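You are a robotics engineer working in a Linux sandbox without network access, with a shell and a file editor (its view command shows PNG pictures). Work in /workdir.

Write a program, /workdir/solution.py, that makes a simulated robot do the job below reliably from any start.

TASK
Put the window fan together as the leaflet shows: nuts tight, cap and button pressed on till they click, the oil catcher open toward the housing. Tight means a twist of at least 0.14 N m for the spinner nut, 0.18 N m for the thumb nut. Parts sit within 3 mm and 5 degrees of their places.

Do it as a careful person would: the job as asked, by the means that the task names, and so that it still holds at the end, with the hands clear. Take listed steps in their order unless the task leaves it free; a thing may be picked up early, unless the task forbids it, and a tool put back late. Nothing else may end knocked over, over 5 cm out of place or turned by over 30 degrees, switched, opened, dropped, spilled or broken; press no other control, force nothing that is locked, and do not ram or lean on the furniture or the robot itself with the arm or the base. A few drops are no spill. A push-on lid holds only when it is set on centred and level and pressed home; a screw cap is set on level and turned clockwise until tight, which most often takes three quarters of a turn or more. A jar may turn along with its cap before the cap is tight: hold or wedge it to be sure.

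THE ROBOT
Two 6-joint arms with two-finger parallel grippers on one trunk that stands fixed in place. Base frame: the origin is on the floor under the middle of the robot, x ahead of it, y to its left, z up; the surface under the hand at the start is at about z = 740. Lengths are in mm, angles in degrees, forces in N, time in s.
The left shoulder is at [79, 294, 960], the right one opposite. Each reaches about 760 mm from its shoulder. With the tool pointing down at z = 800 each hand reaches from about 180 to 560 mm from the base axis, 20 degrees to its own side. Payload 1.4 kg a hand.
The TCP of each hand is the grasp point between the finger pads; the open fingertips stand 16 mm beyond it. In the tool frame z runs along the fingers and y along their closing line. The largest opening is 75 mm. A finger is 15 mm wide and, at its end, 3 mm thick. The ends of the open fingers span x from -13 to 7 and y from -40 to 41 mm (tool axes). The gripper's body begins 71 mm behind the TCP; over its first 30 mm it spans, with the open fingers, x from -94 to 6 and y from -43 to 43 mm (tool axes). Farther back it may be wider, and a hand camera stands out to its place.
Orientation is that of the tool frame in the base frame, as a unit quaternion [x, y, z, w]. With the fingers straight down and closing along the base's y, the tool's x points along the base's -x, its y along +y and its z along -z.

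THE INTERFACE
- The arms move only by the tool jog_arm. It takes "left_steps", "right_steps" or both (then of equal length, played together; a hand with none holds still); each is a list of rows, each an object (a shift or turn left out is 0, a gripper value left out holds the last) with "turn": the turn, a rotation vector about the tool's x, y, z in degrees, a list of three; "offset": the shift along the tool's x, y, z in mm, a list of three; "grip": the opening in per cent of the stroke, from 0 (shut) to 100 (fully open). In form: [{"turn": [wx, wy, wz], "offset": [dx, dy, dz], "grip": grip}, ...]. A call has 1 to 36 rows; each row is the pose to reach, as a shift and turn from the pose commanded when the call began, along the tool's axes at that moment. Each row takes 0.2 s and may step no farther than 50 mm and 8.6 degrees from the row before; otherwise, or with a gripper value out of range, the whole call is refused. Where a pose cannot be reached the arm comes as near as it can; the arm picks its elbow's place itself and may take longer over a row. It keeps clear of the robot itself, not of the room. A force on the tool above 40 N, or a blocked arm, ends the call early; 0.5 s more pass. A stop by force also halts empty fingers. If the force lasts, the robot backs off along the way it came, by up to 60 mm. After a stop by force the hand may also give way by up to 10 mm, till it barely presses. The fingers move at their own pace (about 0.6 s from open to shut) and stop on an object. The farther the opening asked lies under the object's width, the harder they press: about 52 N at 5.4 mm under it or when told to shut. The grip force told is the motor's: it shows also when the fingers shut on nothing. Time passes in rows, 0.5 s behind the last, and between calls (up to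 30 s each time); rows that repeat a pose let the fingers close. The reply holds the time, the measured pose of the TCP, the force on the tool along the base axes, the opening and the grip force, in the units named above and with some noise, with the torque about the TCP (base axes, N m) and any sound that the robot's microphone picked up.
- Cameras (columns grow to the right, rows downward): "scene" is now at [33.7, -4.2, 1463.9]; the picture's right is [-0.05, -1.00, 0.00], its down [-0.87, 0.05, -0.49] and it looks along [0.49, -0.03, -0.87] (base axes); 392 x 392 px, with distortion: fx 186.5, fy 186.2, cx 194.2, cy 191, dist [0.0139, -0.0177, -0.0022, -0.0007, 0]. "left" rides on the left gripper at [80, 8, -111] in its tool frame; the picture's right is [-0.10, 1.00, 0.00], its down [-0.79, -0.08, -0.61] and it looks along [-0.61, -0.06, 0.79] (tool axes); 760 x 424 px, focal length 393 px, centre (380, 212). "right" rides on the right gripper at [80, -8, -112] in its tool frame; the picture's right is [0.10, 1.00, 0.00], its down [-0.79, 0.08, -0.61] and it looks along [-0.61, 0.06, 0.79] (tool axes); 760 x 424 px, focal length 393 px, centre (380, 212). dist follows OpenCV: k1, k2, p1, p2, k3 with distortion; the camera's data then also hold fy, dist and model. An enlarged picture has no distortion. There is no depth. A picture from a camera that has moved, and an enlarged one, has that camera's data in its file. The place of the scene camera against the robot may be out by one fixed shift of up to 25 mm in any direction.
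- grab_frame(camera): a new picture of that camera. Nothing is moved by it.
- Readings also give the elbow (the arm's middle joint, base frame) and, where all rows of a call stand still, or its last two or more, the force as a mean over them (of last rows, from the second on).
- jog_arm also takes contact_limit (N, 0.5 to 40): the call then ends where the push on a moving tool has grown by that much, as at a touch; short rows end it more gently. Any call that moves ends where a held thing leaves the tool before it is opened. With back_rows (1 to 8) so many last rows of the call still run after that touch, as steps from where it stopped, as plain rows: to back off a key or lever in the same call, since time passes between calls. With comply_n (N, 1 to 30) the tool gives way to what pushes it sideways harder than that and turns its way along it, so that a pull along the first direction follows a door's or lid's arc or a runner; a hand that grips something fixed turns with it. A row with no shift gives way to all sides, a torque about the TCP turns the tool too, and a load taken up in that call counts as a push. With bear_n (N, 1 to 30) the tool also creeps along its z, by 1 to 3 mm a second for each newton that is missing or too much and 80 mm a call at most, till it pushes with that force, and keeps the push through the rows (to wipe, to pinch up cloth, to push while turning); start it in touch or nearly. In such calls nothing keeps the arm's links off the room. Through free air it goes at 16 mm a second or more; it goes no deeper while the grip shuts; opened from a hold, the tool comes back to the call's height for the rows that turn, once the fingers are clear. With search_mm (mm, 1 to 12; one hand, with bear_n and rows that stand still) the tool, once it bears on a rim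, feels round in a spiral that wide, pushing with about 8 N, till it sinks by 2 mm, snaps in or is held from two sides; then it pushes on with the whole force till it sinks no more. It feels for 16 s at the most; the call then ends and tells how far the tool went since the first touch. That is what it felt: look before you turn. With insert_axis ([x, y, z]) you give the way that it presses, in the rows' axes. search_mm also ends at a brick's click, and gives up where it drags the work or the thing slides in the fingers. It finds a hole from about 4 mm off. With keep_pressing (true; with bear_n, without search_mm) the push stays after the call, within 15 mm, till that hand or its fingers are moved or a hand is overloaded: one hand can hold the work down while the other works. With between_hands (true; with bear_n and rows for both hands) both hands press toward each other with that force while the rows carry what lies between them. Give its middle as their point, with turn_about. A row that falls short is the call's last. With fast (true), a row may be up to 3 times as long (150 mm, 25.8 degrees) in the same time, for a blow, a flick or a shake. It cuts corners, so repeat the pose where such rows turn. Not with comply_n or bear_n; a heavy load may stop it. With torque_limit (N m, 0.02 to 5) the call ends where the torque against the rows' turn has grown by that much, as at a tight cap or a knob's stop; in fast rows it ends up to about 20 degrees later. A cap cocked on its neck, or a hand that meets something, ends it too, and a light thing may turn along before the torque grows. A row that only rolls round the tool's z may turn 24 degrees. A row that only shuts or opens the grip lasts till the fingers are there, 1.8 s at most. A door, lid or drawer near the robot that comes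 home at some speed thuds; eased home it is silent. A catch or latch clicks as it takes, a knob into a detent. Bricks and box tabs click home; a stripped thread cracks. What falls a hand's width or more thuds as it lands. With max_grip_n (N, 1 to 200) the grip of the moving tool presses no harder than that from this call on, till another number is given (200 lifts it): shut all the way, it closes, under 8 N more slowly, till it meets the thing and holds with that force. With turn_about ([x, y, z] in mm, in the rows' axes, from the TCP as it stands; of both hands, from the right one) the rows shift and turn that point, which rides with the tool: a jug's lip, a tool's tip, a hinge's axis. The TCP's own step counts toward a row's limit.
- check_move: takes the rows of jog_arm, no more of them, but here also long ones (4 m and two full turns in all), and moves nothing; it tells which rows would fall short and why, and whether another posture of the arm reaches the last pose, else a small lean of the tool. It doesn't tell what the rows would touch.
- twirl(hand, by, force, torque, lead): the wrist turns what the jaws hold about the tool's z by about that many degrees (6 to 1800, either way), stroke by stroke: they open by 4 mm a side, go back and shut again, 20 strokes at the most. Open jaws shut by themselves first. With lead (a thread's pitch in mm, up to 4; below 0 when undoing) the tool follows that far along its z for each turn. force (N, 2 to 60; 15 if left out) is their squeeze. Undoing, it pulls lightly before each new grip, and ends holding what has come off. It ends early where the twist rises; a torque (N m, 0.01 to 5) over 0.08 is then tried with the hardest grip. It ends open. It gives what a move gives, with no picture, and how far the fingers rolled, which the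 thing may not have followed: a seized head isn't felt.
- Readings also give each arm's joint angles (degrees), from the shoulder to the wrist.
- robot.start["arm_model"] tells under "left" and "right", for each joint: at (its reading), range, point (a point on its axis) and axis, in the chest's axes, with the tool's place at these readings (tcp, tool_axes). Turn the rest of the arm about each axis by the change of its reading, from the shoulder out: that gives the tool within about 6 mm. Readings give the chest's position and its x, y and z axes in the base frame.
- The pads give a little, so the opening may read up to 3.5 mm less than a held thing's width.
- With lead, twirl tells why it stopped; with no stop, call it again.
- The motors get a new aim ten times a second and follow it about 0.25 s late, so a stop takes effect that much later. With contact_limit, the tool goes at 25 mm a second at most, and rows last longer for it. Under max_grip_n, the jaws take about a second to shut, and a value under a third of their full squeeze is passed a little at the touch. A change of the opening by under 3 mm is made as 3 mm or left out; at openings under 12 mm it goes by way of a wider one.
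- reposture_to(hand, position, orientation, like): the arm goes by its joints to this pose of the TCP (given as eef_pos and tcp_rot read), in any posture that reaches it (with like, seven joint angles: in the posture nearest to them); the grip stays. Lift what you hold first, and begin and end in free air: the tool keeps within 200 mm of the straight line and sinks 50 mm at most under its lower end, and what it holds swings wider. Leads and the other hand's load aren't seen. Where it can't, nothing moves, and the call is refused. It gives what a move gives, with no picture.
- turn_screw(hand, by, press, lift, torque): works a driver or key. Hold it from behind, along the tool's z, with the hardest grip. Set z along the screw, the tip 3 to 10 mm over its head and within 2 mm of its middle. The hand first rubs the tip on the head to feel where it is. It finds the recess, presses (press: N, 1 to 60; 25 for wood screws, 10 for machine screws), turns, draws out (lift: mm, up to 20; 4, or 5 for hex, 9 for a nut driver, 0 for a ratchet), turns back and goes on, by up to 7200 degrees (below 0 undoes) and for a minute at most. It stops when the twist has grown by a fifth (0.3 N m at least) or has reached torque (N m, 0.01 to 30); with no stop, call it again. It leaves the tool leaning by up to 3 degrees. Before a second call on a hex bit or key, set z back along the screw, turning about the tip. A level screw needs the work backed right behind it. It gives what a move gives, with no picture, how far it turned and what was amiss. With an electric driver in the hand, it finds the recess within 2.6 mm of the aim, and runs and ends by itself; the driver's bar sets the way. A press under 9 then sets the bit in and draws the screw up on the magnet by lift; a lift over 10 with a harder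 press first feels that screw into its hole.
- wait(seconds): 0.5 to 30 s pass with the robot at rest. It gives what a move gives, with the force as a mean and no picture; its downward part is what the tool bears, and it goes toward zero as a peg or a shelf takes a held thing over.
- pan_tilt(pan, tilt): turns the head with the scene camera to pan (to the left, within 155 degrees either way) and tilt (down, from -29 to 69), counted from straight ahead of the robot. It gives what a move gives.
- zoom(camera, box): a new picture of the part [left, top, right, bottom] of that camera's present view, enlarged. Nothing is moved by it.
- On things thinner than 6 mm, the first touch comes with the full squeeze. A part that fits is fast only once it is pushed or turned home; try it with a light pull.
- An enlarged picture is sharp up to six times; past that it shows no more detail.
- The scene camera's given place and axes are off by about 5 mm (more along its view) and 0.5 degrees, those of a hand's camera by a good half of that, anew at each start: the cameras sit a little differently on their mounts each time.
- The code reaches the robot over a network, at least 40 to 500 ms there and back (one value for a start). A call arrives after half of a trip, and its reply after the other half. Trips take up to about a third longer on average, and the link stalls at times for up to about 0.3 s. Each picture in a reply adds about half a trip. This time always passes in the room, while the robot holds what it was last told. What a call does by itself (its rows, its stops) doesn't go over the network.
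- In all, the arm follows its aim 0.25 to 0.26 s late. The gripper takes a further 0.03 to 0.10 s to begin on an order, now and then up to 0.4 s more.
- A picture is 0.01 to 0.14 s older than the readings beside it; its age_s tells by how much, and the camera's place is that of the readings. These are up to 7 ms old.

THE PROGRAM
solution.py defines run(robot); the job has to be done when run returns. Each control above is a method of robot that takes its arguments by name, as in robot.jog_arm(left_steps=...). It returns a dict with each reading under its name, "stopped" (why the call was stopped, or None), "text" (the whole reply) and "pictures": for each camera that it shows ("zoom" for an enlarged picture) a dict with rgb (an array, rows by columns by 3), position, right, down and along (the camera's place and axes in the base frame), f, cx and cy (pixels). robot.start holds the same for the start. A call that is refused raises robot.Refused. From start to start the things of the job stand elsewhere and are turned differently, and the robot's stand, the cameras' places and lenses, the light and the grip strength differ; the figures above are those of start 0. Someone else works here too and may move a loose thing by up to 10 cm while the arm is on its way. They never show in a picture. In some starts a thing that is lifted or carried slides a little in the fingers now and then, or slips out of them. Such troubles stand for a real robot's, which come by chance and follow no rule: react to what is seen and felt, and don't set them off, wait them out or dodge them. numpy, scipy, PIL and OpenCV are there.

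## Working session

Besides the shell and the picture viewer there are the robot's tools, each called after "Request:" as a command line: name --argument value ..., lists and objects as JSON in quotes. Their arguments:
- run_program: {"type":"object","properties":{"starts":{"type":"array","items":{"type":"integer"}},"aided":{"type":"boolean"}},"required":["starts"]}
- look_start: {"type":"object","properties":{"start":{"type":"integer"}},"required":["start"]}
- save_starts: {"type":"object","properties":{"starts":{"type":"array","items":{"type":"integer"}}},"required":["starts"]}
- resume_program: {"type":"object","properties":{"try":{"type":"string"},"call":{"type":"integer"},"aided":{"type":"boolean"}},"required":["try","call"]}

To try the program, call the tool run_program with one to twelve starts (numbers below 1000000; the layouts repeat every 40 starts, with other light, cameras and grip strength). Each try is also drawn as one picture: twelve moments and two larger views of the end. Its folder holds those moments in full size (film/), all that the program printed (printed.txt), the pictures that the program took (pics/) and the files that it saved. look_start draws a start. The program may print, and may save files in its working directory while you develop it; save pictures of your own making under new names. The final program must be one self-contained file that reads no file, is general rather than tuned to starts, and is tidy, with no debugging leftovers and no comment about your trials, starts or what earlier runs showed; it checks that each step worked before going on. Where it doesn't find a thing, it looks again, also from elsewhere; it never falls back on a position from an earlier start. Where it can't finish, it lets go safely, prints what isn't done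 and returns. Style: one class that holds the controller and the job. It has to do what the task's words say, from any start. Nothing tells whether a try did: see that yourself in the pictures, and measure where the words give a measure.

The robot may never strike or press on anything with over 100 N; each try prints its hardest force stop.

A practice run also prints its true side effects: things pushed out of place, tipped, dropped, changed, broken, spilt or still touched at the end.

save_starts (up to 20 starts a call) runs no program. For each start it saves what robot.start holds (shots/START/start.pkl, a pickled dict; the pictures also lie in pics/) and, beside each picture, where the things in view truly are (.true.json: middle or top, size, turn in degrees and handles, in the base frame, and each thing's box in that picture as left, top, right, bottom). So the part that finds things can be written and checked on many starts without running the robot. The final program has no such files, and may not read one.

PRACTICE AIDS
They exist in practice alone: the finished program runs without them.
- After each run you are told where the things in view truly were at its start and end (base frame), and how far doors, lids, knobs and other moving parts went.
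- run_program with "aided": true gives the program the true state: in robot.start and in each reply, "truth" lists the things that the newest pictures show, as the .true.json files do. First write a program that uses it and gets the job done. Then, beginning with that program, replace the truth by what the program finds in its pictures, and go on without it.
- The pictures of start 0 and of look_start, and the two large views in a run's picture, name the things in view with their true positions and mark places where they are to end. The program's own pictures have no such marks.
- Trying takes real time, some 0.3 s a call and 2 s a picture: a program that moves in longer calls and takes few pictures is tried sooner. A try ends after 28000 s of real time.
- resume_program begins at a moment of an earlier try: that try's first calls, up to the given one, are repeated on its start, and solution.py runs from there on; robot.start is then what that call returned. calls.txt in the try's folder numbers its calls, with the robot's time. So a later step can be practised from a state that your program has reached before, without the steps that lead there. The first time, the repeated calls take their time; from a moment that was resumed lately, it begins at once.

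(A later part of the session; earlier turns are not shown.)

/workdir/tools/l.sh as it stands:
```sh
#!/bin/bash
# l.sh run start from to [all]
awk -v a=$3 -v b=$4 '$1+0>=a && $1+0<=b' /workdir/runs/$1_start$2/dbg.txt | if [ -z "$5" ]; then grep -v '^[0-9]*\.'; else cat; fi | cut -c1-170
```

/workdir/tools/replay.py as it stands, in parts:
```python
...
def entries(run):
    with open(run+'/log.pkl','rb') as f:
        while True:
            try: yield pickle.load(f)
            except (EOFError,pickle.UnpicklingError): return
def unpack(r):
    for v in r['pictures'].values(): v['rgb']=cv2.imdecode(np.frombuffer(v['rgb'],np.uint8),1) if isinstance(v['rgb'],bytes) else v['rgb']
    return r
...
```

```bash
cd /workdir && cat src/f_look.py
```

```text
    # ------------------------------------------------------------ looking

    def zoom(self, name, whole, point, radius):
        """An enlarged picture of what lies within `radius` of a point; `whole` tells how that camera sees."""
        half = whole.size * np.clip(radius * pixels_per_mm(whole, point) / whole.size[1], 1 / 12, 1 / 2)
        if half[1] > 0.45 * whole.size[1]:
            return self.call("grab_frame", camera=name)["pictures"][name]
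        middle = np.clip(project(whole, point), half, whole.size - half)
        return self.call("zoom", camera=name, box=np.r_[middle - half, middle + half].tolist())["pictures"]["zoom"]

    def scene_view(self, point, radius):
        view, whole = new_view(self.zoom("scene", self.overview, point, radius), self.scene), self.overview
        pixels = grid(*(range(5, size - 5, 6) for size in view.size))[None]
        in_whole = (pixels - view.centre) * whole.f / view.f + whole.centre
        gain = (sample(cv2.blur(view.rgb, (5, 5)), pixels) + 1) / (sample(whole.rgb, in_whole) + 1)
        view.table = whole.table * np.median(gain[0], 0)
        return view

    def hand_view(self, arm, point=UP, radius=1e4):
        camera = Record(pose=arm.tool @ true_mount(arm.hand, arm.errors))
        whole = new_view(self.robot.start["pictures"][arm.hand], camera)
        return new_view(self.zoom(arm.hand, whole, point, radius), camera)

    def screens(self, *without):
        """All that may hide an edge."""
        grippers = [Record(shape=gripper_shape(round(arm.held.width if arm.held else arm.opening)), pose=arm.tool)
                    for arm in self.arms]
        return grippers + self.obstacles(*without, *self.fixtures, *self.boards)

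    def fan(self, without):
        """The housing and the parts that are on it."""
        return self.obstacles(without, *self.boards, *self.fixtures, *(part for part in self.parts if not part.placed))

    def levels(self, part, point, radius):
        """The heights of the surfaces all round a point."""
        heights = np.arange(TABLE + 130, TABLE - 1, -1.0)
        probes = circle(radius, 0, 12) + point * (1, 1, 0)
        gaps = clearance(shifts((probes[:, None] + heights[:, None] * UP).reshape(-1, 3)), np.zeros((1, 4)),
                         self.boards + self.fan(part))
        return heights[(gaps.reshape(len(probes), -1) < 0.5).argmax(1)]

    def rests(self, part, point, eye):
        """The poses in which a part may lie where a point is seen from the eye, each with how far it may lean."""
        flat = {level for level in {*self.levels(part, point, part.radius + 30), *self.levels(part, point, 3)}
                if level in self.levels(part, at_height(eye, point, level + part.middle[2]), 5)} or {TABLE}
        for boss in (carry(board.pose, WASHER_REST) for board in self.boards if part.name == "red washer"):
            flat = {boss[2]} if np.linalg.norm(at_height(eye, point, boss[2]) - boss) < 15 else flat
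        ground = self.levels(part, point, part.radius + 6)
        downhill = -unit((ground == BOARD_TOP) @ circle(1, 0, 12))
        for lying, lean in rest_turns(part):
            leaning = 0.01 < abs(lying[2, 2]) < 0.999
            if leaning and (TABLE not in ground or unit(lying[:2, 2]) @ downhill[:2] < 0.6):
                continue
            for level in {TABLE} if leaning else flat:
                middle = at_height(eye, point, level - carry(lying, part.body - part.middle)[:, 2].min())
                yield pose(middle) @ lying @ pose(-part.middle), lean

    def locate(self, view, part, rests, reach, tries):
        """Tries some poses of a part, shifted by up to `reach`, on a view; gives the best guess."""
        screens, moves, guesses = self.screens(part), flat_moves(reach, reach / 6), []
        for T, lean in rests:
            move, score = best_move(view, Record(shape=part.shape, pose=T), moves, reach / 8, screens)
            spread = (reach, reach, 0.01 if part is self.housing else 1.5, lean, lean, 10)
            guesses.append((score, guess(part.shape, move @ T, spread, pose(carry(move @ T, part.middle)))))
        ranked = [option for _, option in sorted(guesses, key=lambda g: -g[0])]
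        leans = [round(option.pose[2, 2], 3) for option in ranked]
        guesses = [option for k, option in enumerate(ranked) if k < tries or leans.index(leans[k]) == k]
        for option in guesses:
            fit([view], [option], np.array([5, 3, 2, 1.3, 1.1]) * (1.5 if part.band else 1), screens)
            if not part.band:
                probes = np.pad(part.middle + part.face, ((0, 0), (0, 1)))
                outside = clearance(option.pose[None], probes, self.fan(part))[0] > -4
                option.match *= outside * min(1.0, option.seen / (0.65 * traced(view, option)[3].sum() + 1))
        guesses.sort(key=lambda g: -max(g.support, 1) * g.match * (1.0 if g.pose[2, 2] > 0.99 else 0.9))
        if view.size[0] > 400: D("  options", *[f"{angle(g.pose[:3, 2], UP):.0f}/{heading(g.pose[:3, 2]):.0f}:{g.support:.0f},{g.match:.2f}" for g in guesses[:3]], level=2)  #D
        return guesses[0]

    def survey(self):
        """Seeks the housing and the loose parts with the scene camera. What isn't found is left without a pose."""
        wanted = [part for part in self.parts if not part.placed]
        self.park()
        self.overview = new_view(self.call("grab_frame", camera="scene")["pictures"]["scene"], self.scene)
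        bare = project(self.overview, grid(range(220, 330, 10), range(-450, 450, 10), (TABLE,)))
        self.overview.table = np.median(sample(self.overview.rgb, bare[None])[0], 0)
        tiles = [self.scene_view(np.r_[xy, BOARD_TOP], 0.272 * carry(inverse(self.scene.pose), np.r_[xy, BOARD_TOP])[2])
                 for xy in TILES]
        self.chart = table_chart(tiles)
        for part in wanted:
            self.forget(part)
        if self.housing.pose is None or (self.fan_lost or not self.watch_housing()) and not self.trace_housing():
            self.find_housing(tiles)
        if not self.boards:
            self.calibrate_scene()
            self.chart = table_chart(tiles)
        for part in sorted(wanted, key=lambda p: -p.radius):
            self.find(part, tiles, self.chart)

    @staticmethod
    def forget(part, doubt=False):
        """Drops a part's pose; with `doubt`, what is seen there is less likely to be taken for the part again."""
        if part.pose is not None:
            part.last, part.pose, part.sure = part.pose @ pose(part.middle), None, False
            part.doubts += [part.last[:3, 3]] * doubt

    def odds(self, part, point):
        """How likely a part is to lie at a point, whatever shows there."""
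        ahead, aside, _ = carry(inverse(self.fixtures[-1].pose), point) if self.boards else UP
        stayed = part.last is not None and np.linalg.norm(point - part.last[:3, 3]) < 15
        outlying = ahead > 165 or abs(aside) > 480 or point[0] < 200
        doubts = sum(np.linalg.norm(point - doubt) < 30 for doubt in part.doubts) + outlying
        return (1.5 if stayed else 1.0) * 0.3 ** doubts

    def right_way_round(self, part, T):
        """Which side of a square part is its top: the upper one or, if it has toppled off a board, the outer one."""
        if part.last is not None:
            return like(part, T, part.last)
        places = [carry(inverse(board.home), T[:3, 3])[:2] for board in self.boards]
        outward = min((place - place.clip(-BOARD_HALF, BOARD_HALF) for place in places), key=np.linalg.norm)
        return max((T @ turn(z=a) for a in range(0, 360, 90)),
                   key=lambda option: -option[:3, 1] @ np.r_[unit(outward), 3])

    def find(self, part, tiles, chart):
        """Seeks a part on some views and the chart made of them."""
        taken, best, T = covered(chart, self.obstacles(*self.boards, self.fixtures[0])), 0.0, None
        spots = list(likely_spots(chart, part, taken, 2 if part.band else 4))
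        if part.last is not None:
            last = at_height(chart.eye, part.last[:3, 3], CHART_CORNER[2])
            spots = [last, *(spot for spot in spots if np.linalg.norm(spot - last) > 0.4 * min(part.radius, 30))]
        for spot in spots:
            view = max(tiles, key=lambda tile: margin(tile, project(tile, spot)))
            found = self.locate(view, part, self.rests(part, spot, chart.eye), 15 if part.band else part.radius / 2, 3)
            face = carry(found.pose, part.middle + part.face)
            cells = chart_cells(chart, face).clip(0, np.subtract(CHART_SIZE, 1))
            colour = (likeness(hues(view, project(view, face)[None])[0], part.colour)
                      * (1 - 0.7 * taken[tuple(cells.T)])).mean()
            score = colour * found.match ** 2
            D("  spot", part.name, spot[:2], "match", found.match, "colour", colour, level=2)  #D
            if score > 0.1 and score * self.odds(part, face.mean(0)) > max(best, 0.04):
                best, T = score * self.odds(part, face.mean(0)), found.pose
        part.pose = self.right_way_round(part, T) if best and part.turns == SQUARE else T
        D("found", part.name, best, WHERE(part), level=2 - (best < 0.2))  #D

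    def find_housing(self, tiles):
        """Finds the housing and which way round it stands; at first also how high the scene camera truly is."""
        self.set_housing(None)
        self.find(self.housing, tiles, self.chart)
        require(self.housing.pose is not None, "the housing isn't to be seen")
        view, housing = self.seek_flat(self.housing, 160, 10)
        sight, options = carry(housing.pose, self.housing.middle) - self.scene.pose[:3, 3], []
        for yaw, rise in grid(range(0, 360, 90), (0,) if self.boards else range(-39, 40, 13)):
            view.camera = guess(None, shift(z=rise) @ self.scene.pose, self.scene.spread)
            option = Record(shape=housing.shape, pose=pose(rise * (UP - sight / sight[2])) @ housing.pose @ turn(z=yaw))
            option = guess(housing.shape, best_move(view, option, flat_moves(12, 2), 2)[0] @ option.pose, ON_TABLE)
            fit([view], [option], (6, 4, 3, 2), cameras=[] if self.boards else [view.camera])
            options.append((option, view.camera))
        housing, camera = max(options, key=lambda pair: pair[0].support)
        vars(self.scene).update(vars(camera))
        self.set_housing(housing.pose)

    def views_of(self, arm, target, distances):
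        """Tool poses in free air from which a hand's camera looks at a point, and the joint angles for them."""
        mount, bearing, tools = true_mount(arm.hand, arm.errors), heading(target - arm_base(arm.hand)), []
        for yaw, tilt, lean, distance in grid(range(-90, 91, 30), (-20, 0, 20, 35), (-20, 0, 20), distances):
            T = tool_down(bearing + yaw, tilt) @ turn(x=lean)
            tools.append(pose(target - carry(T @ mount, distance * unit((0, -0.2, 1)))) @ T)
        tools = np.array(tools)
        joints, spare = self.reach(arm, tools)
        room = clearance(tools, gripper_balls(STROKE), self.obstacles(), 40)
        free = (spare > 14) & (joints[:, 1:3] > (-22, 42)).all(1) & (room > 38)
        return tools[free], joints[free]

    def look_at(self, part, distances):
        """Takes a hand's camera to where it has a free, slanting view of a part's face; gives that arm."""
        middle, options = carry(part.pose, part.middle), []
        for arm in self.arms:
            tools, joints = self.views_of(arm, middle, distances)
            sights = middle - (tools @ true_mount(arm.hand, arm.errors))[:, :3, 3]
            slant = np.abs(unit(sights) @ part.pose[:3, 2])
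            costs = (8 * self.hidden_share(arm, part, tools) + 6 * np.abs(slant - 0.75) + self.wariness(arm, tools)
                     + np.linalg.norm(sights, axis=1) / 100 + np.abs(joints[:, [0, 4, 5]]).sum(1) / 150)
            options += [(cost, arm, tool) for cost, tool in zip(costs, tools)]
        require(options, "no hand's camera gets a view of it")
        _, arm, tool = min(options, key=lambda option: option[0])
        D("look", arm.hand, _, self.reach(arm, tool)[0].round())  #D
        self.go_alone(arm, tool, STROKE)
        return arm

    def search(self, part):
        """Seeks a part anew, less sure of its colour; also from the hands, where it was and behind the housing."""
        part.colour = part.colour * [[1.0], [1.15]]
        self.survey()
        places = [self.housing.pose[:3, 3] + (150, aside, 0) for aside in (90, -90)]
        for place in places if part.last is None else [np.r_[part.last[:2, 3], BOARD_TOP], *places]:
            if part.pose is None:
                part.pose = pose(place)
                try:
                    view = self.hand_view(self.look_at(part, (300, 380)))
                finally:
                    part.pose = None
                bare = project(view, self.chart.points[likeness(self.chart.hues, TABLE_COLOUR) > 0.5][::50])
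                view.table = np.median(sample(view.rgb, np.r_[bare[margin(view, bare) > 0], [view.centre]][None])[0], 0)
                self.find(part, [view], table_chart([view]))
        if part.pose is None:
            part.doubts.clear()
            raise RuntimeError("it isn't to be seen")

    def inspect(self, arm, part):
        """Looks closely at a lying part with a hand's camera, and a little wider if it doesn't show."""
        middle = carry(part.pose, part.middle)
        sight = unit(middle - (arm.tool @ true_mount(arm.hand, arm.errors))[:3, 3])

        def telling(T):
            """The catcher's open side can't be told from its back at a glancing angle."""
            return part.turns != SQUARE or abs(T[:3, 2] @ sight) > 0.45

        for reach in (8, 24):
            view = self.hand_view(arm, middle, reach + (37 if part.name == "fan wheel" else 1.5 * part.radius + 6))
            if part.band:
                rests = [(move @ part.pose, 3.0) for move in flat_moves(reach, reach)]
                found = self.locate(view, part, rests, reach / 2, 9)
                found = lock_on_bars(view, found, self.screens(part))
            else:
                tipped = [(about(middle, turn(*tilt)) @ part.pose, 10.0) for tilt in circle(18, 0, 6)]
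                rests = [rest for rest in (*tipped, *self.rests(part, middle, self.chart.eye)) if telling(rest[0])]
                found = self.locate(view, part, [(part.pose, 3.0 if telling(part.pose) else 0.2), *rests], reach, 60)
            free = guess(part.shape, found.pose, (5, 5, 5, 10, 10, 10), pose(carry(found.pose, part.middle)))
            fit([view], [free], (3, 2, 2, 1.3, 1.1 * (1.5 if part.band else 1)), self.screens(part))
            D("  free", found.support, free.support, free.step.round(1), level=2)  #D
            found = free if free.support > 1.08 * found.support and telling(free.pose) else found
            if part.sure and not part.band:
                kept = guess(part.shape, part.pose, (4, 4, 1.5, 3, 3, 5), pose(middle))
                fit([view], [kept], (4, 2.5, 2, 1.3, 1.1), self.screens(part))
                found = kept if kept.match > found.match + 0.04 else found
            SHOW(view, [found], "inspect")  #D
            if part.shape.bars is not None and stripiness(view, part.shape, found.pose[None]) < 0.3:
                D("MISS", part.name, found.match)  #D
                continue
            on_grille = found.pose[2, 3] > TABLE + 90 and not part.band
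            if found.match > (0.82 if on_grille else 0.65):
                if part.turns == SQUARE and back_to_front(view, found.pose):
                    found.pose = found.pose @ about(part.middle, turn(y=180))
                part.pose, part.sure = like(part, found.pose, part.pose), part.sure or telling(found.pose)
                D("inspect", part.name, found.match, WHERE(part))  #D
                return
            D("MISS", part.name, found.match)  #D
        self.forget(part, doubt=True)
        raise RuntimeError("it isn't where it was")

    @staticmethod
    def held_guesses(arm, tilts=()):
        """The held part as it is thought to sit, and slid or tilted. A small one stays as far from the camera."""
        part, frame = arm.held, arm.tool @ pose(PAD_POINT) @ turn(y=-33)
        moves = [*shifts(on_axis(0, -3, -6, -9, 3)), *(frame @ turn(y=tilt) @ inverse(frame) for tilt in tilts)]
        return [guess(part.shape, move @ part.pose, (4, 0.7, 4 if part.band else 0.1, 2, 10, 2), frame)
                for move in moves]

    def measure_grasp(self, arm):
        """Sees how a part sits in the fingers; tells whether it is still there."""
        part, options = arm.held, self.held_guesses(arm, (0, -12, 12, -26, 26))
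        view, screens = self.hand_view(arm, carry(part.pose, part.middle), 1.3 * part.radius + 10), self.screens(part)
        slides = shifts(grid(range(-9, 10), (0,), range(-9, 10) if part.band else (0,)) @ options[0].frame[:3, :3].T)
        for option in options[-5:]:
            option.first = option.pose = best_move(view, option, slides, 0.7, screens)[0] @ option.pose
        found = likeliest(view, options, (4, 2.5, 1.5, 1, 0.7), screens)
        found = guess(part.shape, found.pose, (1, 0.7, 1 if part.band else 3, 2, 2, 2), found.frame)
        fit([view], [found], (0.6, 0.6, 0.6), screens)
        SHOW(view, [found], "held")  #D
        D("held", part.name, found.match, to_six(inverse(found.frame) @ found.pose @ inverse(part.pose) @ found.frame), arm.opening)  #D
        if found.match > 0.5:
            backward = part.turns == SQUARE and back_to_front(view, found.pose)
            part.pose = found.pose @ about(part.middle, turn(y=180 * backward))
            arm.grasp = inverse(arm.tool) @ part.pose
            require(not backward, "it is held the wrong way round")
        return found.match > 0.5

    def sight_fan(self, arm, part, options):
        """Sees a part and the fan together; gives the best guess of the part, and its seat as seen or None."""
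        middle, seat = carry(part.pose, part.middle), self.housing.pose @ part.seat
        mouth = carry(seat, part.middle * (part.turns == SQUARE)) + UP * part.engage
        views = [self.hand_view(arm)]
        if not part.band:
            views.append(self.hand_view(arm, (mouth + middle) / 2, part.radius + 24))
        option = likeliest(views[-1], options, (4, 2.5, 1.5, 1), self.screens(part))
        things = [thing for thing in self.fan(part) if thing.turns in (LOPSIDED, EARED)]
        screens, fits = self.screens(part, *things), []
        for move in (np.eye(4), best_move(views[0], things[-1], flat_moves(12, 1.5), 1.5, [*screens, option])[0]):
            guesses = [guess(thing.shape, move @ thing.pose, FAN_PLAY, pose(mouth)) for thing in things]
            fits.append([*guesses, guess(option.shape, option.pose, option.spread, option.frame)])
            fit(views, guesses, (5, 3), [*screens, option])
            fit(views, fits[-1], (2, 1.3, 1), screens)
        *guesses, found = max(fits, key=lambda each: sum(g.support * g.match for g in each) + 15 * (each is fits[0]))
        base = guesses[-1 if part.name == "guard cap" else 0]
        for k, view in enumerate(views): SHOW(view, [found, *guesses], f"seat{k}")  #D
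        D(" seat", *[x for g, t in zip(guesses, things) for x in (t.name[-5:], g.match, int(g.seen), to_six(pose(-mouth) @ g.pose @ inverse(t.pose) @ pose(mouth))[[0, 1, 2, 5]].round(1))], "part", found.match, to_six(inverse(found.frame) @ found.pose @ inverse(part.pose) @ found.frame).round(1))  #D
        base, thing = max(zip(guesses, things), key=lambda pair: pair[0].match + 0.25 * (pair[0] is base))
        found.hides_fan = base.seen < 25
        if found.hides_fan:
            return found, seat
        return found, base.pose @ inverse(thing.pose) @ seat if base.match > 0.5 else None

    def seat_from_above(self, part):
        """The seat of a large held part as its arm would see it, by what the scene camera shows of both."""
        self.watch_housing()
        found = self.seek_flat(part, 1.3 * part.radius, 6)[1]
        D(" above", found.match, found.seen, to_six(pose(-part.pose[:3, 3]) @ part.pose @ inverse(found.pose) @ pose(part.pose[:3, 3])).round(1))  #D
        return part.pose @ inverse(found.pose if found.match > 0.72 else part.pose) @ self.housing.pose @ part.seat

    def seek_flat(self, thing, radius, reach, yaws=None):
        """Finds something that lies level within `reach` of where it is thought to be; gives view and guess."""
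        view, screens = self.scene_view(carry(thing.pose, thing.middle), radius + reach), self.screens(thing)
        options = [Record(shape=thing.shape, pose=thing.pose @ turn(z=a))
                   for a in yaws or np.arange(-reach, reach + 1, 5) * 0.3]
        ranked = sorted(((*best_move(view, o, flat_moves(reach, 3), 2.5, screens), o) for o in options),
                        key=lambda m: -m[1])
        options = [guess(thing.shape, move @ option.pose, ON_TABLE) for move, _, option in ranked[:3]]
        for option in options:
            fit([view], [option], (7, 5, 3, 2), screens)
        found = max(options, key=lambda option: option.support)
        SHOW(view, [found], "flat")  #D
        return view, found

    def board_spots(self):
        """About where the board on either side of the housing lies."""
        wood = likeness(self.chart.hues, BOARD_COLOUR)
        size = tuple(int(2 * half / CHART_STEP) for half in BOARD_HALF[::-1])
        score = 2 * cv2.blur(wood, size) - 1.2 * cv2.blur(wood, (size[0] + 20, size[1] + 20))
        for side in (1, -1):
            beside = np.abs(self.chart.points[..., 1] - self.housing.pose[1, 3] - 300 * side) < 130
            yield shift(*self.chart.points[beside][score[beside].argmax()][:2], TABLE)

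    # ------------------------------------------------------------ calibrating

    def calibrate_scene(self):
        """Corrects the scene camera's height and lean by the housing and the boards, which lie flat on the table."""
        view, housing = self.seek_flat(self.housing, 160, 10)
        shape = add_box(new_shape(6.0), (*-BOARD_HALF, 0), (*BOARD_HALF, BOARD_TOP - TABLE), 1.0)
        views, boards = zip(*(self.seek_flat(Record(shape=shape, pose=T, middle=UP), 175, 45)
                              for T in self.board_spots()))
        fit([view, *views], [housing, *boards], (6, 4, 3, 2), cameras=[self.scene])
        self.housing.pose = housing.pose
        self.boards = [Record(shape=shape, pose=board.pose, home=board.pose, middle=UP) for board in boards]
        leaflet = add_solid(new_shape(), corners((BOARD_HALF[0] + 10, -225, 0), (BOARD_HALF[0] + 150, 225, 330)))
        self.fixtures.append(Record(shape=leaflet, pose=between(boards[0].pose, boards[1].pose, 0.5)))
        D("scene", np.array([b.match for b in boards]), self.scene.step, housing.match, WHERE(self.housing, True))  #D

    def watch_housing(self, reach=10):
        """Finds the housing anew near where it was."""
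        found = self.seek_flat(self.housing, 150, reach)[1]
        if found.match > 0.6:
            self.set_housing(found.pose)
        D("watch", found.match, WHERE(self.housing))  #D
        return found.match > 0.6

    def trace_housing(self):
        """Finds where the housing has been pushed to, by the guard once that covers it; tells whether it did."""
        before, top = self.housing.pose, [thing for thing in self.fan(None) if thing.turns in (LOPSIDED, EARED)][-1]
        self.set_housing(self.seek_flat(top, 150, 110)[1].pose @ inverse(top.seat))
        self.set_housing(self.seek_flat(self.housing, 150, 3, range(0, 360, 2))[1].pose)
        if self.watch_housing():
            return True
        self.set_housing(before)
        return False

    def sees_housing(self, arm):
        """Whether a hand's camera shows the housing about where it is thought to be."""
        view, screens = self.hand_view(arm), self.screens(self.housing)
        move = best_move(view, self.housing, flat_moves(12, 2), 2, screens)[0]
        housing = guess(self.housing.shape, move @ self.housing.pose, (5, 5, 5, 1, 1, 1))
        fit([view], [housing], (8, 5, 3, 2), screens)
        D("sees", housing.match, to_six(inverse(self.housing.pose) @ housing.pose).round(1))  #D
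        return housing.match > 0.55

    def set_housing(self, T):
        self.housing.pose = T
        for part in self.parts:
            if part.placed:
                part.pose = None if T is None else T @ part.seat

    def calibrate_mount(self, arm):
        """Finds how the hand's camera sits by the outline of the open fingers."""
        arm.errors[12:] = 0
        view = self.hand_view(arm)
        view.camera = guess(None, view.camera.pose, ERROR_SPREAD[12:], view.camera.pose)
        fingers = guess(gripper_shape(STROKE, solid=False), arm.tool, [0.001] * 6)
        fit([view], [fingers], (9, 6, 4, 2, 1, 1), cameras=[view.camera])
        if fingers.match > 0.6:
            arm.errors[12:] = view.camera.step
        spread = np.array([0.6, 0.6, 0.6, 0.25, 0.25, 0.25]) if fingers.match > 0.6 else ERROR_SPREAD[12:]
        arm.mount = arm.errors[12:].copy(), spread
        D("mount", arm.hand, view.camera.step, fingers.match)  #D

    def viewpoint(self, arm, used):
        """A tool pose from which the hand's camera sees the housing, and its posture, unlike those used."""
        for farthest in (310, 380, 450):
            tools, joints = self.views_of(arm, carry(self.housing.pose, UP * HOUSING_TOP), range(240, farthest + 1, 70))
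            if len(tools) > 12:
                break
        require(len(tools), "a hand's camera gets no view of the housing")
        apart = np.linalg.norm((joints[:, None] - (used or [joints.mean(0)])) / (1, 1, 1.5, 1, 0.7, 2), axis=2).min(1)
        choice = apart.argmax() if used else apart.argmin()
        return tools[choice], joints[choice]

    def sight_housing(self, arm):
        """Notes where the hand's camera truly is, by its view of the housing."""
        view, screens = self.hand_view(arm), self.screens(self.housing)[:2]
        eye, span = view.camera.pose, np.linspace(-1, 1, 25) * (12 if len(arm.sightings) < 3 else 4)
        moves = np.array([eye @ turn(*angles) @ inverse(eye) for angles in grid(span, span, span[6:19:3])])
        options = [Record(shape=self.housing.shape, pose=pose(eye[:3, :3] @ offset) @ self.housing.pose)
                   for offset in 1.5 * span[-1] * np.r_[on_axis(0, -1, 1), circle(1, 0, 4)]]
        options = [guess(o.shape, best_move(view, o, moves, span[-1] / 4, screens)[0] @ o.pose, (15, 15, 15, 4, 4, 4))
                   for o in options]
        housing = likeliest(view, options, (12, 9, 6, 4, 2, 1.5), screens)
        SHOW(view, [housing], "cal")  #D
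        D("  sight", arm.hand, arm.links, "match", housing.match, housing.seen, to_six(inverse(self.housing.pose) @ housing.pose), level=2)  #D
        if housing.match > 0.7:
            frame, noise = pose(housing.pose[:3, 3]), np.linalg.inv(housing.information) + np.diag(SIGHTING_NOISE ** 2)
            arm.sightings.append(Record(bent=arm.links + sag(arm.hand, arm.links), seen=inverse(eye) @ frame,
                                        truly=self.housing.pose @ inverse(housing.pose) @ frame,
                                        weights=np.linalg.inv(np.linalg.cholesky(noise))))
            self.fit_errors(arm)

    def calibrate_arm(self, arm, count):
        """Looks at the housing from one posture after another, till the arm's errors rest on `count` sightings."""
        before = self.housing.pose, list(arm.sightings), arm.errors
        used = [sighting.bent for sighting in arm.sightings]
        while len(arm.sightings) < count and len(used) < count + 3:
            tool, joints = self.viewpoint(arm, used)
            used.append(joints)
            self.go_alone(arm, tool, STROKE)
            self.sight_housing(arm)
        self.park()
        if not self.watch_housing() or np.linalg.norm((self.housing.pose - before[0])[:3, 3]) > 3:
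            arm.sightings, arm.errors = before[1:]
            raise RuntimeError("the housing isn't where it was")
        require(len(arm.sightings) >= 4, "a hand's camera doesn't find the housing")

    def fit_errors(self, arm):
        def misses(errors):
            mount, (fitted, spread) = true_mount(arm.hand, errors), arm.mount
            at_start = true_tool(arm.hand, arm.first, errors)[:3, 3] - arm_frames(arm.hand, arm.first)[-1][:3, 3]
            pads = inverse(mount)[:3, 3] - inverse(true_mount(arm.hand, np.r_[errors[:12], fitted]))[:3, 3]
            rows = [s.weights @ to_six(inverse(s.truly) @ true_tool(arm.hand, s.bent, errors) @ mount @ s.seen)
                    for s in arm.sightings]
            rows = [row / (1 + row @ row / 40) ** 0.25 for row in rows]
            return np.concatenate([(errors - USUAL_ERRORS) / ERROR_SPREAD, at_start / 10, 2 * pads / spread[:3],
                                   (errors[15:] - fitted[3:]) / spread[3:], *rows])

        result = least_squares(misses, arm.errors, x_scale=ERROR_SPREAD, method="lm", max_nfev=120)
        arm.errors = result.x
        arm.tool = self.tool_at(arm, arm.links)
        D("  errors", arm.errors, "chi", np.sqrt((result.fun[27:] ** 2).mean()), level=2)  #D
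```

View /workdir/runs/033_start71/film.png

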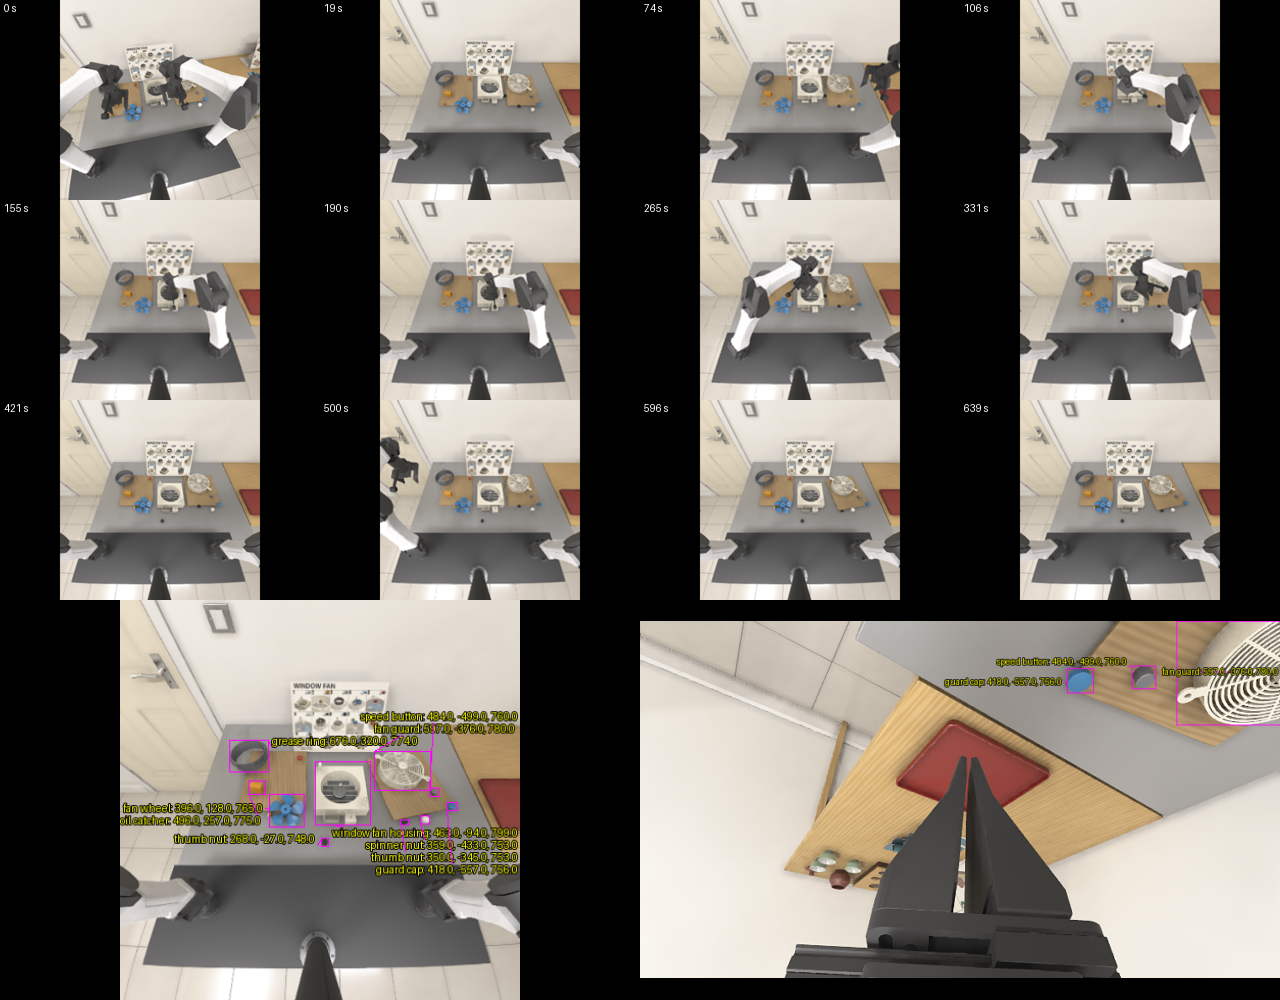

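```bash
cd /workdir && tools/l.sh 033 71 192 330 | head -70; ls runs/033_start71/film; cat tools/bench.py; ls runs/033_start71/*.jpg | tail -30 | tr '\n' ' '
```

```text
205 watch 0.91 [454.4 -95.7 804.5] tilt 0 dir 171 yaw -89.8
205 found brass spacer 0.00 NONE
205 look left 11.61 [-31. -22. 143. 33. -2. -2.]
208 found brass spacer 0.00 NONE
208 look left 4.03 [-34. 44. 71. 34. -12. 22.]
211 found brass spacer 0.00 NONE
211 look right 3.95 [6. 49. 59. 58. -11. 56.]
216 found brass spacer 0.00 NONE
216 TROUBLE it isn't to be seen
230 watch 0.89 [454.4 -95.6 804.5] tilt 0 dir 171 yaw -89.8
230 found brass spacer 0.00 NONE
230 look left 11.61 [-31. -22. 143. 33. -2. -2.]
233 found brass spacer 0.00 NONE
233 look left 4.03 [-34. 44. 71. 34. -12. 22.]
236 found brass spacer 0.00 NONE
236 look right 4.18 [-1. 49. 62. 55. -23. -13.]
241 found brass spacer 0.00 NONE
241 TROUBLE it isn't to be seen
255 watch 0.90 [454.4 -95.7 804.5] tilt 0 dir 172 yaw -89.8
255 found brass spacer 0.05 [ 531.4 -706.4 750.8] tilt 102 dir -23 yaw 153.6
255 plan brass spacer 18.55 direct inf pick 4.18 place 1.45 False
255   way right [0. 0. 8.] 140 [-42. 73. 47. 25. -11. -15.] [-18. 22. 154. -15. 47. 62.]
258 MISS brass spacer 0.44
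259 MISS brass spacer 0.47
259 TROUBLE it isn't where it was
273 watch 0.89 [454.4 -95.6 804.5] tilt 0 dir 172 yaw -89.8
273 push right [507.49 -242.08 740. ] [-0.71 -0.71 -0. ] 80 1.94 [6. 71. 45. 65. 1. 36.] [-18.34 -43.8 15.65]
291 board [-18.71 -43.97 11.23]
300 watch 0.90 [454.4 -95.7 804.5] tilt 0 dir 174 yaw -89.8
300 found brass spacer 0.07 [ 472.1 -707.4 751. ] tilt 102 dir -11 yaw 174.5
300 look right 2.90 [-43. 50. 81. 15. 2. 1.]
303 MISS brass spacer 0.37
304 MISS brass spacer 0.40
304 TROUBLE it isn't where it was
307 push right [517.85 -572.45 739.99] [0.32 0.95 0. ] 20 3.25 [-33. 66. 55. 42. -5. -17.] [7.86 18.03 0.87]
321 board [-13.49 -26.69 12.19]
322 END           
00_0s.png
01_19s.png
02_74s.png
03_106s.png
04_155s.png
05_190s.png
06_265s.png
07_331s.png
08_421s.png
09_500s.png
10_596s.png
11_639s.png
# from bench import * ; s=load('013',2,633) -> controller in the state just before call n; picture calls give the logged pictures from n on
import sys,glob,pickle,time; sys.path.insert(0,'/workdir/tools')
from replay import entries,unpack
exec(compile(''.join(open(f).read() for f in sorted(glob.glob('/workdir/src/*.py')))+open('/workdir/dev/dbg.py').read(),'all','exec'))
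G.f=sys.stdout; G.dir='/workdir/tmp'
def snaps(d):
    with open(d+'/snap.pkl','rb') as f:
        while True:
            try: yield pickle.load(f)
            except (EOFError,pickle.UnpicklingError): return
def load(run,st,n):
    d=glob.glob(f'/workdir/runs/{run}_start{st}')[0]; q=[x for x in snaps(d) if x['n']<=n][-1]; pics=[]; over=None
    for k,(name,kw,r) in enumerate(entries(d)):
        if k==0: start=unpack(r)
        elif k<n and name=='grab_frame' and kw['camera']=='scene': over=r
        elif k>=n:
            if name not in('zoom','grab_frame'): break
            pics.append(unpack(r))
    return build(start,q,pics,over,n)
def build(start,q,pics,over,n):
    def pic(**kw):
        r=pics.pop(0) if len(pics)>1 else pics[0]; _note(r); p=list(r['pictures'].values())[0]
        return {**r,'pictures':{k:p for k in('zoom','left','right','scene')}}
    s=FanAssembly(Record(start=start,zoom=pic,grab_frame=pic)); G.n,G.off,G.truth=n,q['off'],q['truth']
    for p,(T,pl) in zip(s.parts,q['parts']): p.pose,p.placed,p.done=T,pl,pl
    for a,v in zip(s.arms,q['arms']): vars(a).update(v); a.held=s.parts[v['held'][0]] if v['held'] else None
    shape=add_box(new_shape(6.0),(*-BOARD_HALF,0),(*BOARD_HALF,10),1.0)
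    s.housing.pose=q['housing']; s.boards=[Record(shape=shape,pose=T,home=h,middle=UP) for T,h in q['boards']]; s.scene=guess(None,q['scene'],[1]*6)
    s.fixtures[0].pose=q['fixtures'][0]
    for T in q['fixtures'][1:]: s.fixtures.append(Record(shape=add_solid(new_shape(),corners((175,-225,0),(315,225,330))),pose=T))
    s.overview=new_view(unpack(over)['pictures']['scene'],s.scene)
    s.overview.table=np.median(sample(s.overview.rgb,project(s.overview,grid(range(220,330,10),range(-450,450,10),(TABLE,)))[None])[0],0)
    s.chart=Record(hues=np.zeros(CHART_SIZE+(3,)),eye=np.array([34,0,1464.])); s.P={p.name.split()[-1]:p for p in s.parts}
    s.arm=min(s.arms,key=lambda a:abs(a.links[0])+(a.links[1]<0)*100)
    return s
runs/033_start71/o0053_flat.jpg runs/033_start71/o0080_flat.jpg runs/033_start71/o0089_flat.jpg runs/033_start71/o0103_flat.jpg runs/033_start71/o0112_flat.jpg runs/033_start71/o0115_cal.jpg runs/033_start71/o0118_cal.jpg runs/033_start71/o0121_cal.jpg runs/033_start71/o0124_flat.jpg runs/033_start71/o0127_cal.jpg runs/033_start71/o0130_cal.jpg runs/033_start71/o0134_cal.jpg runs/033_start71/o0137_flat.jpg runs/033_start71/o0140_inspect.jpg runs/033_start71/o0145_held.jpg runs/033_start71/o0158_inspect.jpg runs/033_start71/o0163_held.jpg runs/033_start71/o0180_flat.jpg runs/033_start71/o0205_flat.jpg runs/033_start71/o0230_flat.jpg runs/033_start71/o0255_flat.jpg runs/033_start71/o0258_inspect.jpg runs/033_start71/o0259_inspect.jpg runs/033_start71/o0273_flat.jpg runs/033_start71/o0291_flat.jpg runs/033_start71/o0300_flat.jpg runs/033_start71/o0303_inspect.jpg runs/033_start71/o0304_inspect.jpg runs/033_start71/o0321_flat.jpg runs/033_start71/o0322_end.jpg 
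```

```bash
cd /workdir; cat > tools/t_71.py <<'E'
import sys; sys.path.insert(0,'/workdir/tools')
from replay import entries,unpack
import numpy as np, cv2
d='/workdir/runs/033_start71'
ims=[]
for k,(name,kw,r) in enumerate(entries(d)):
    if 162<=k<=168: print(k,name,r.get('left_eef_pos'),r.get('left_grip_width'),[l for l in r['text'].split('\n') if 'heard' in l or 'stop' in l], len(kw.get('left_steps',[])))
    if k in (183,186,191):
        p=list(unpack(r)['pictures'].values())[0]; ims.append(p['rgb']); print(k,p['rgb'].shape,p['position'])
    if 171<=k<=180 and 'pictures' in r and r['pictures']:
        p=list(unpack(r)['pictures'].values())[0]; cv2.imwrite(f'/workdir/tmp/s{k}.png',p['rgb'][...,::-1]); print(k,name,kw,p['rgb'].shape)
cv2.imwrite('/workdir/tmp/a.png',np.concatenate(ims,0)[...,::-1])
E
python3 tools/t_71.py
```

```text
162 jog_arm [408.5, 284.3, 795.0] 20.3 [] 8
163 zoom None None [] 0
164 jog_arm [342.7, 127.5, 841.7] 0.0 ['stopped in row 15 (left hand): the held thing left the tool; the commanded pose is now the measured one'] 15
165 reposture_to [342.2, 127.8, 840.9] 0.0 [] 0
166 reposture_to [342.2, 127.8, 840.9] 0.0 [] 0
167 jog_arm [342.0, 127.3, 840.9] 0.0 [] 2
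168 jog_arm [341.9, 127.3, 840.8] 10.1 [] 3
172 grab_frame {'camera': 'scene'} (392, 392, 3)
173 zoom {'camera': 'scene', 'box': [248.13429172516348, 167.07107500719886, 353.18069172516346, 272.11747500719883]} (392, 392, 3)
174 zoom {'camera': 'scene', 'box': [177.05066184351554, 166.92630014392617, 282.0970618435156, 271.9727001439262]} (392, 392, 3)
175 zoom {'camera': 'scene', 'box': [103.25472152570012, 166.77600116246762, 208.30112152570013, 271.82240116246766]} (392, 392, 3)
176 zoom {'camera': 'scene', 'box': [31.664860585308922, 166.63019526669936, 136.71126058530893, 271.6765952666994]} (392, 392, 3)
177 zoom {'camera': 'scene', 'box': [225.40020744383784, 104.3095417608225, 330.4466074438379, 209.3559417608225]} (392, 392, 3)
178 zoom {'camera': 'scene', 'box': [140.3583413994189, 104.00567461593357, 245.4047413994189, 209.05207461593358]} (392, 392, 3)
179 zoom {'camera': 'scene', 'box': [54.96137532390777, 103.70053864619851, 160.0077753239078, 208.74693864619852]} (392, 392, 3)
180 zoom {'camera': 'scene', 'box': [177.5309726208617, 144.41372689883175, 253.4547502115933, 220.33750448956337]} (392, 392, 3)
183 (424, 760, 3) [151.4 249.3 959.2]
186 (424, 760, 3) [441.5 120.9 948.9]
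191 (424, 760, 3) [ 478.9 -332.   961.3]
```

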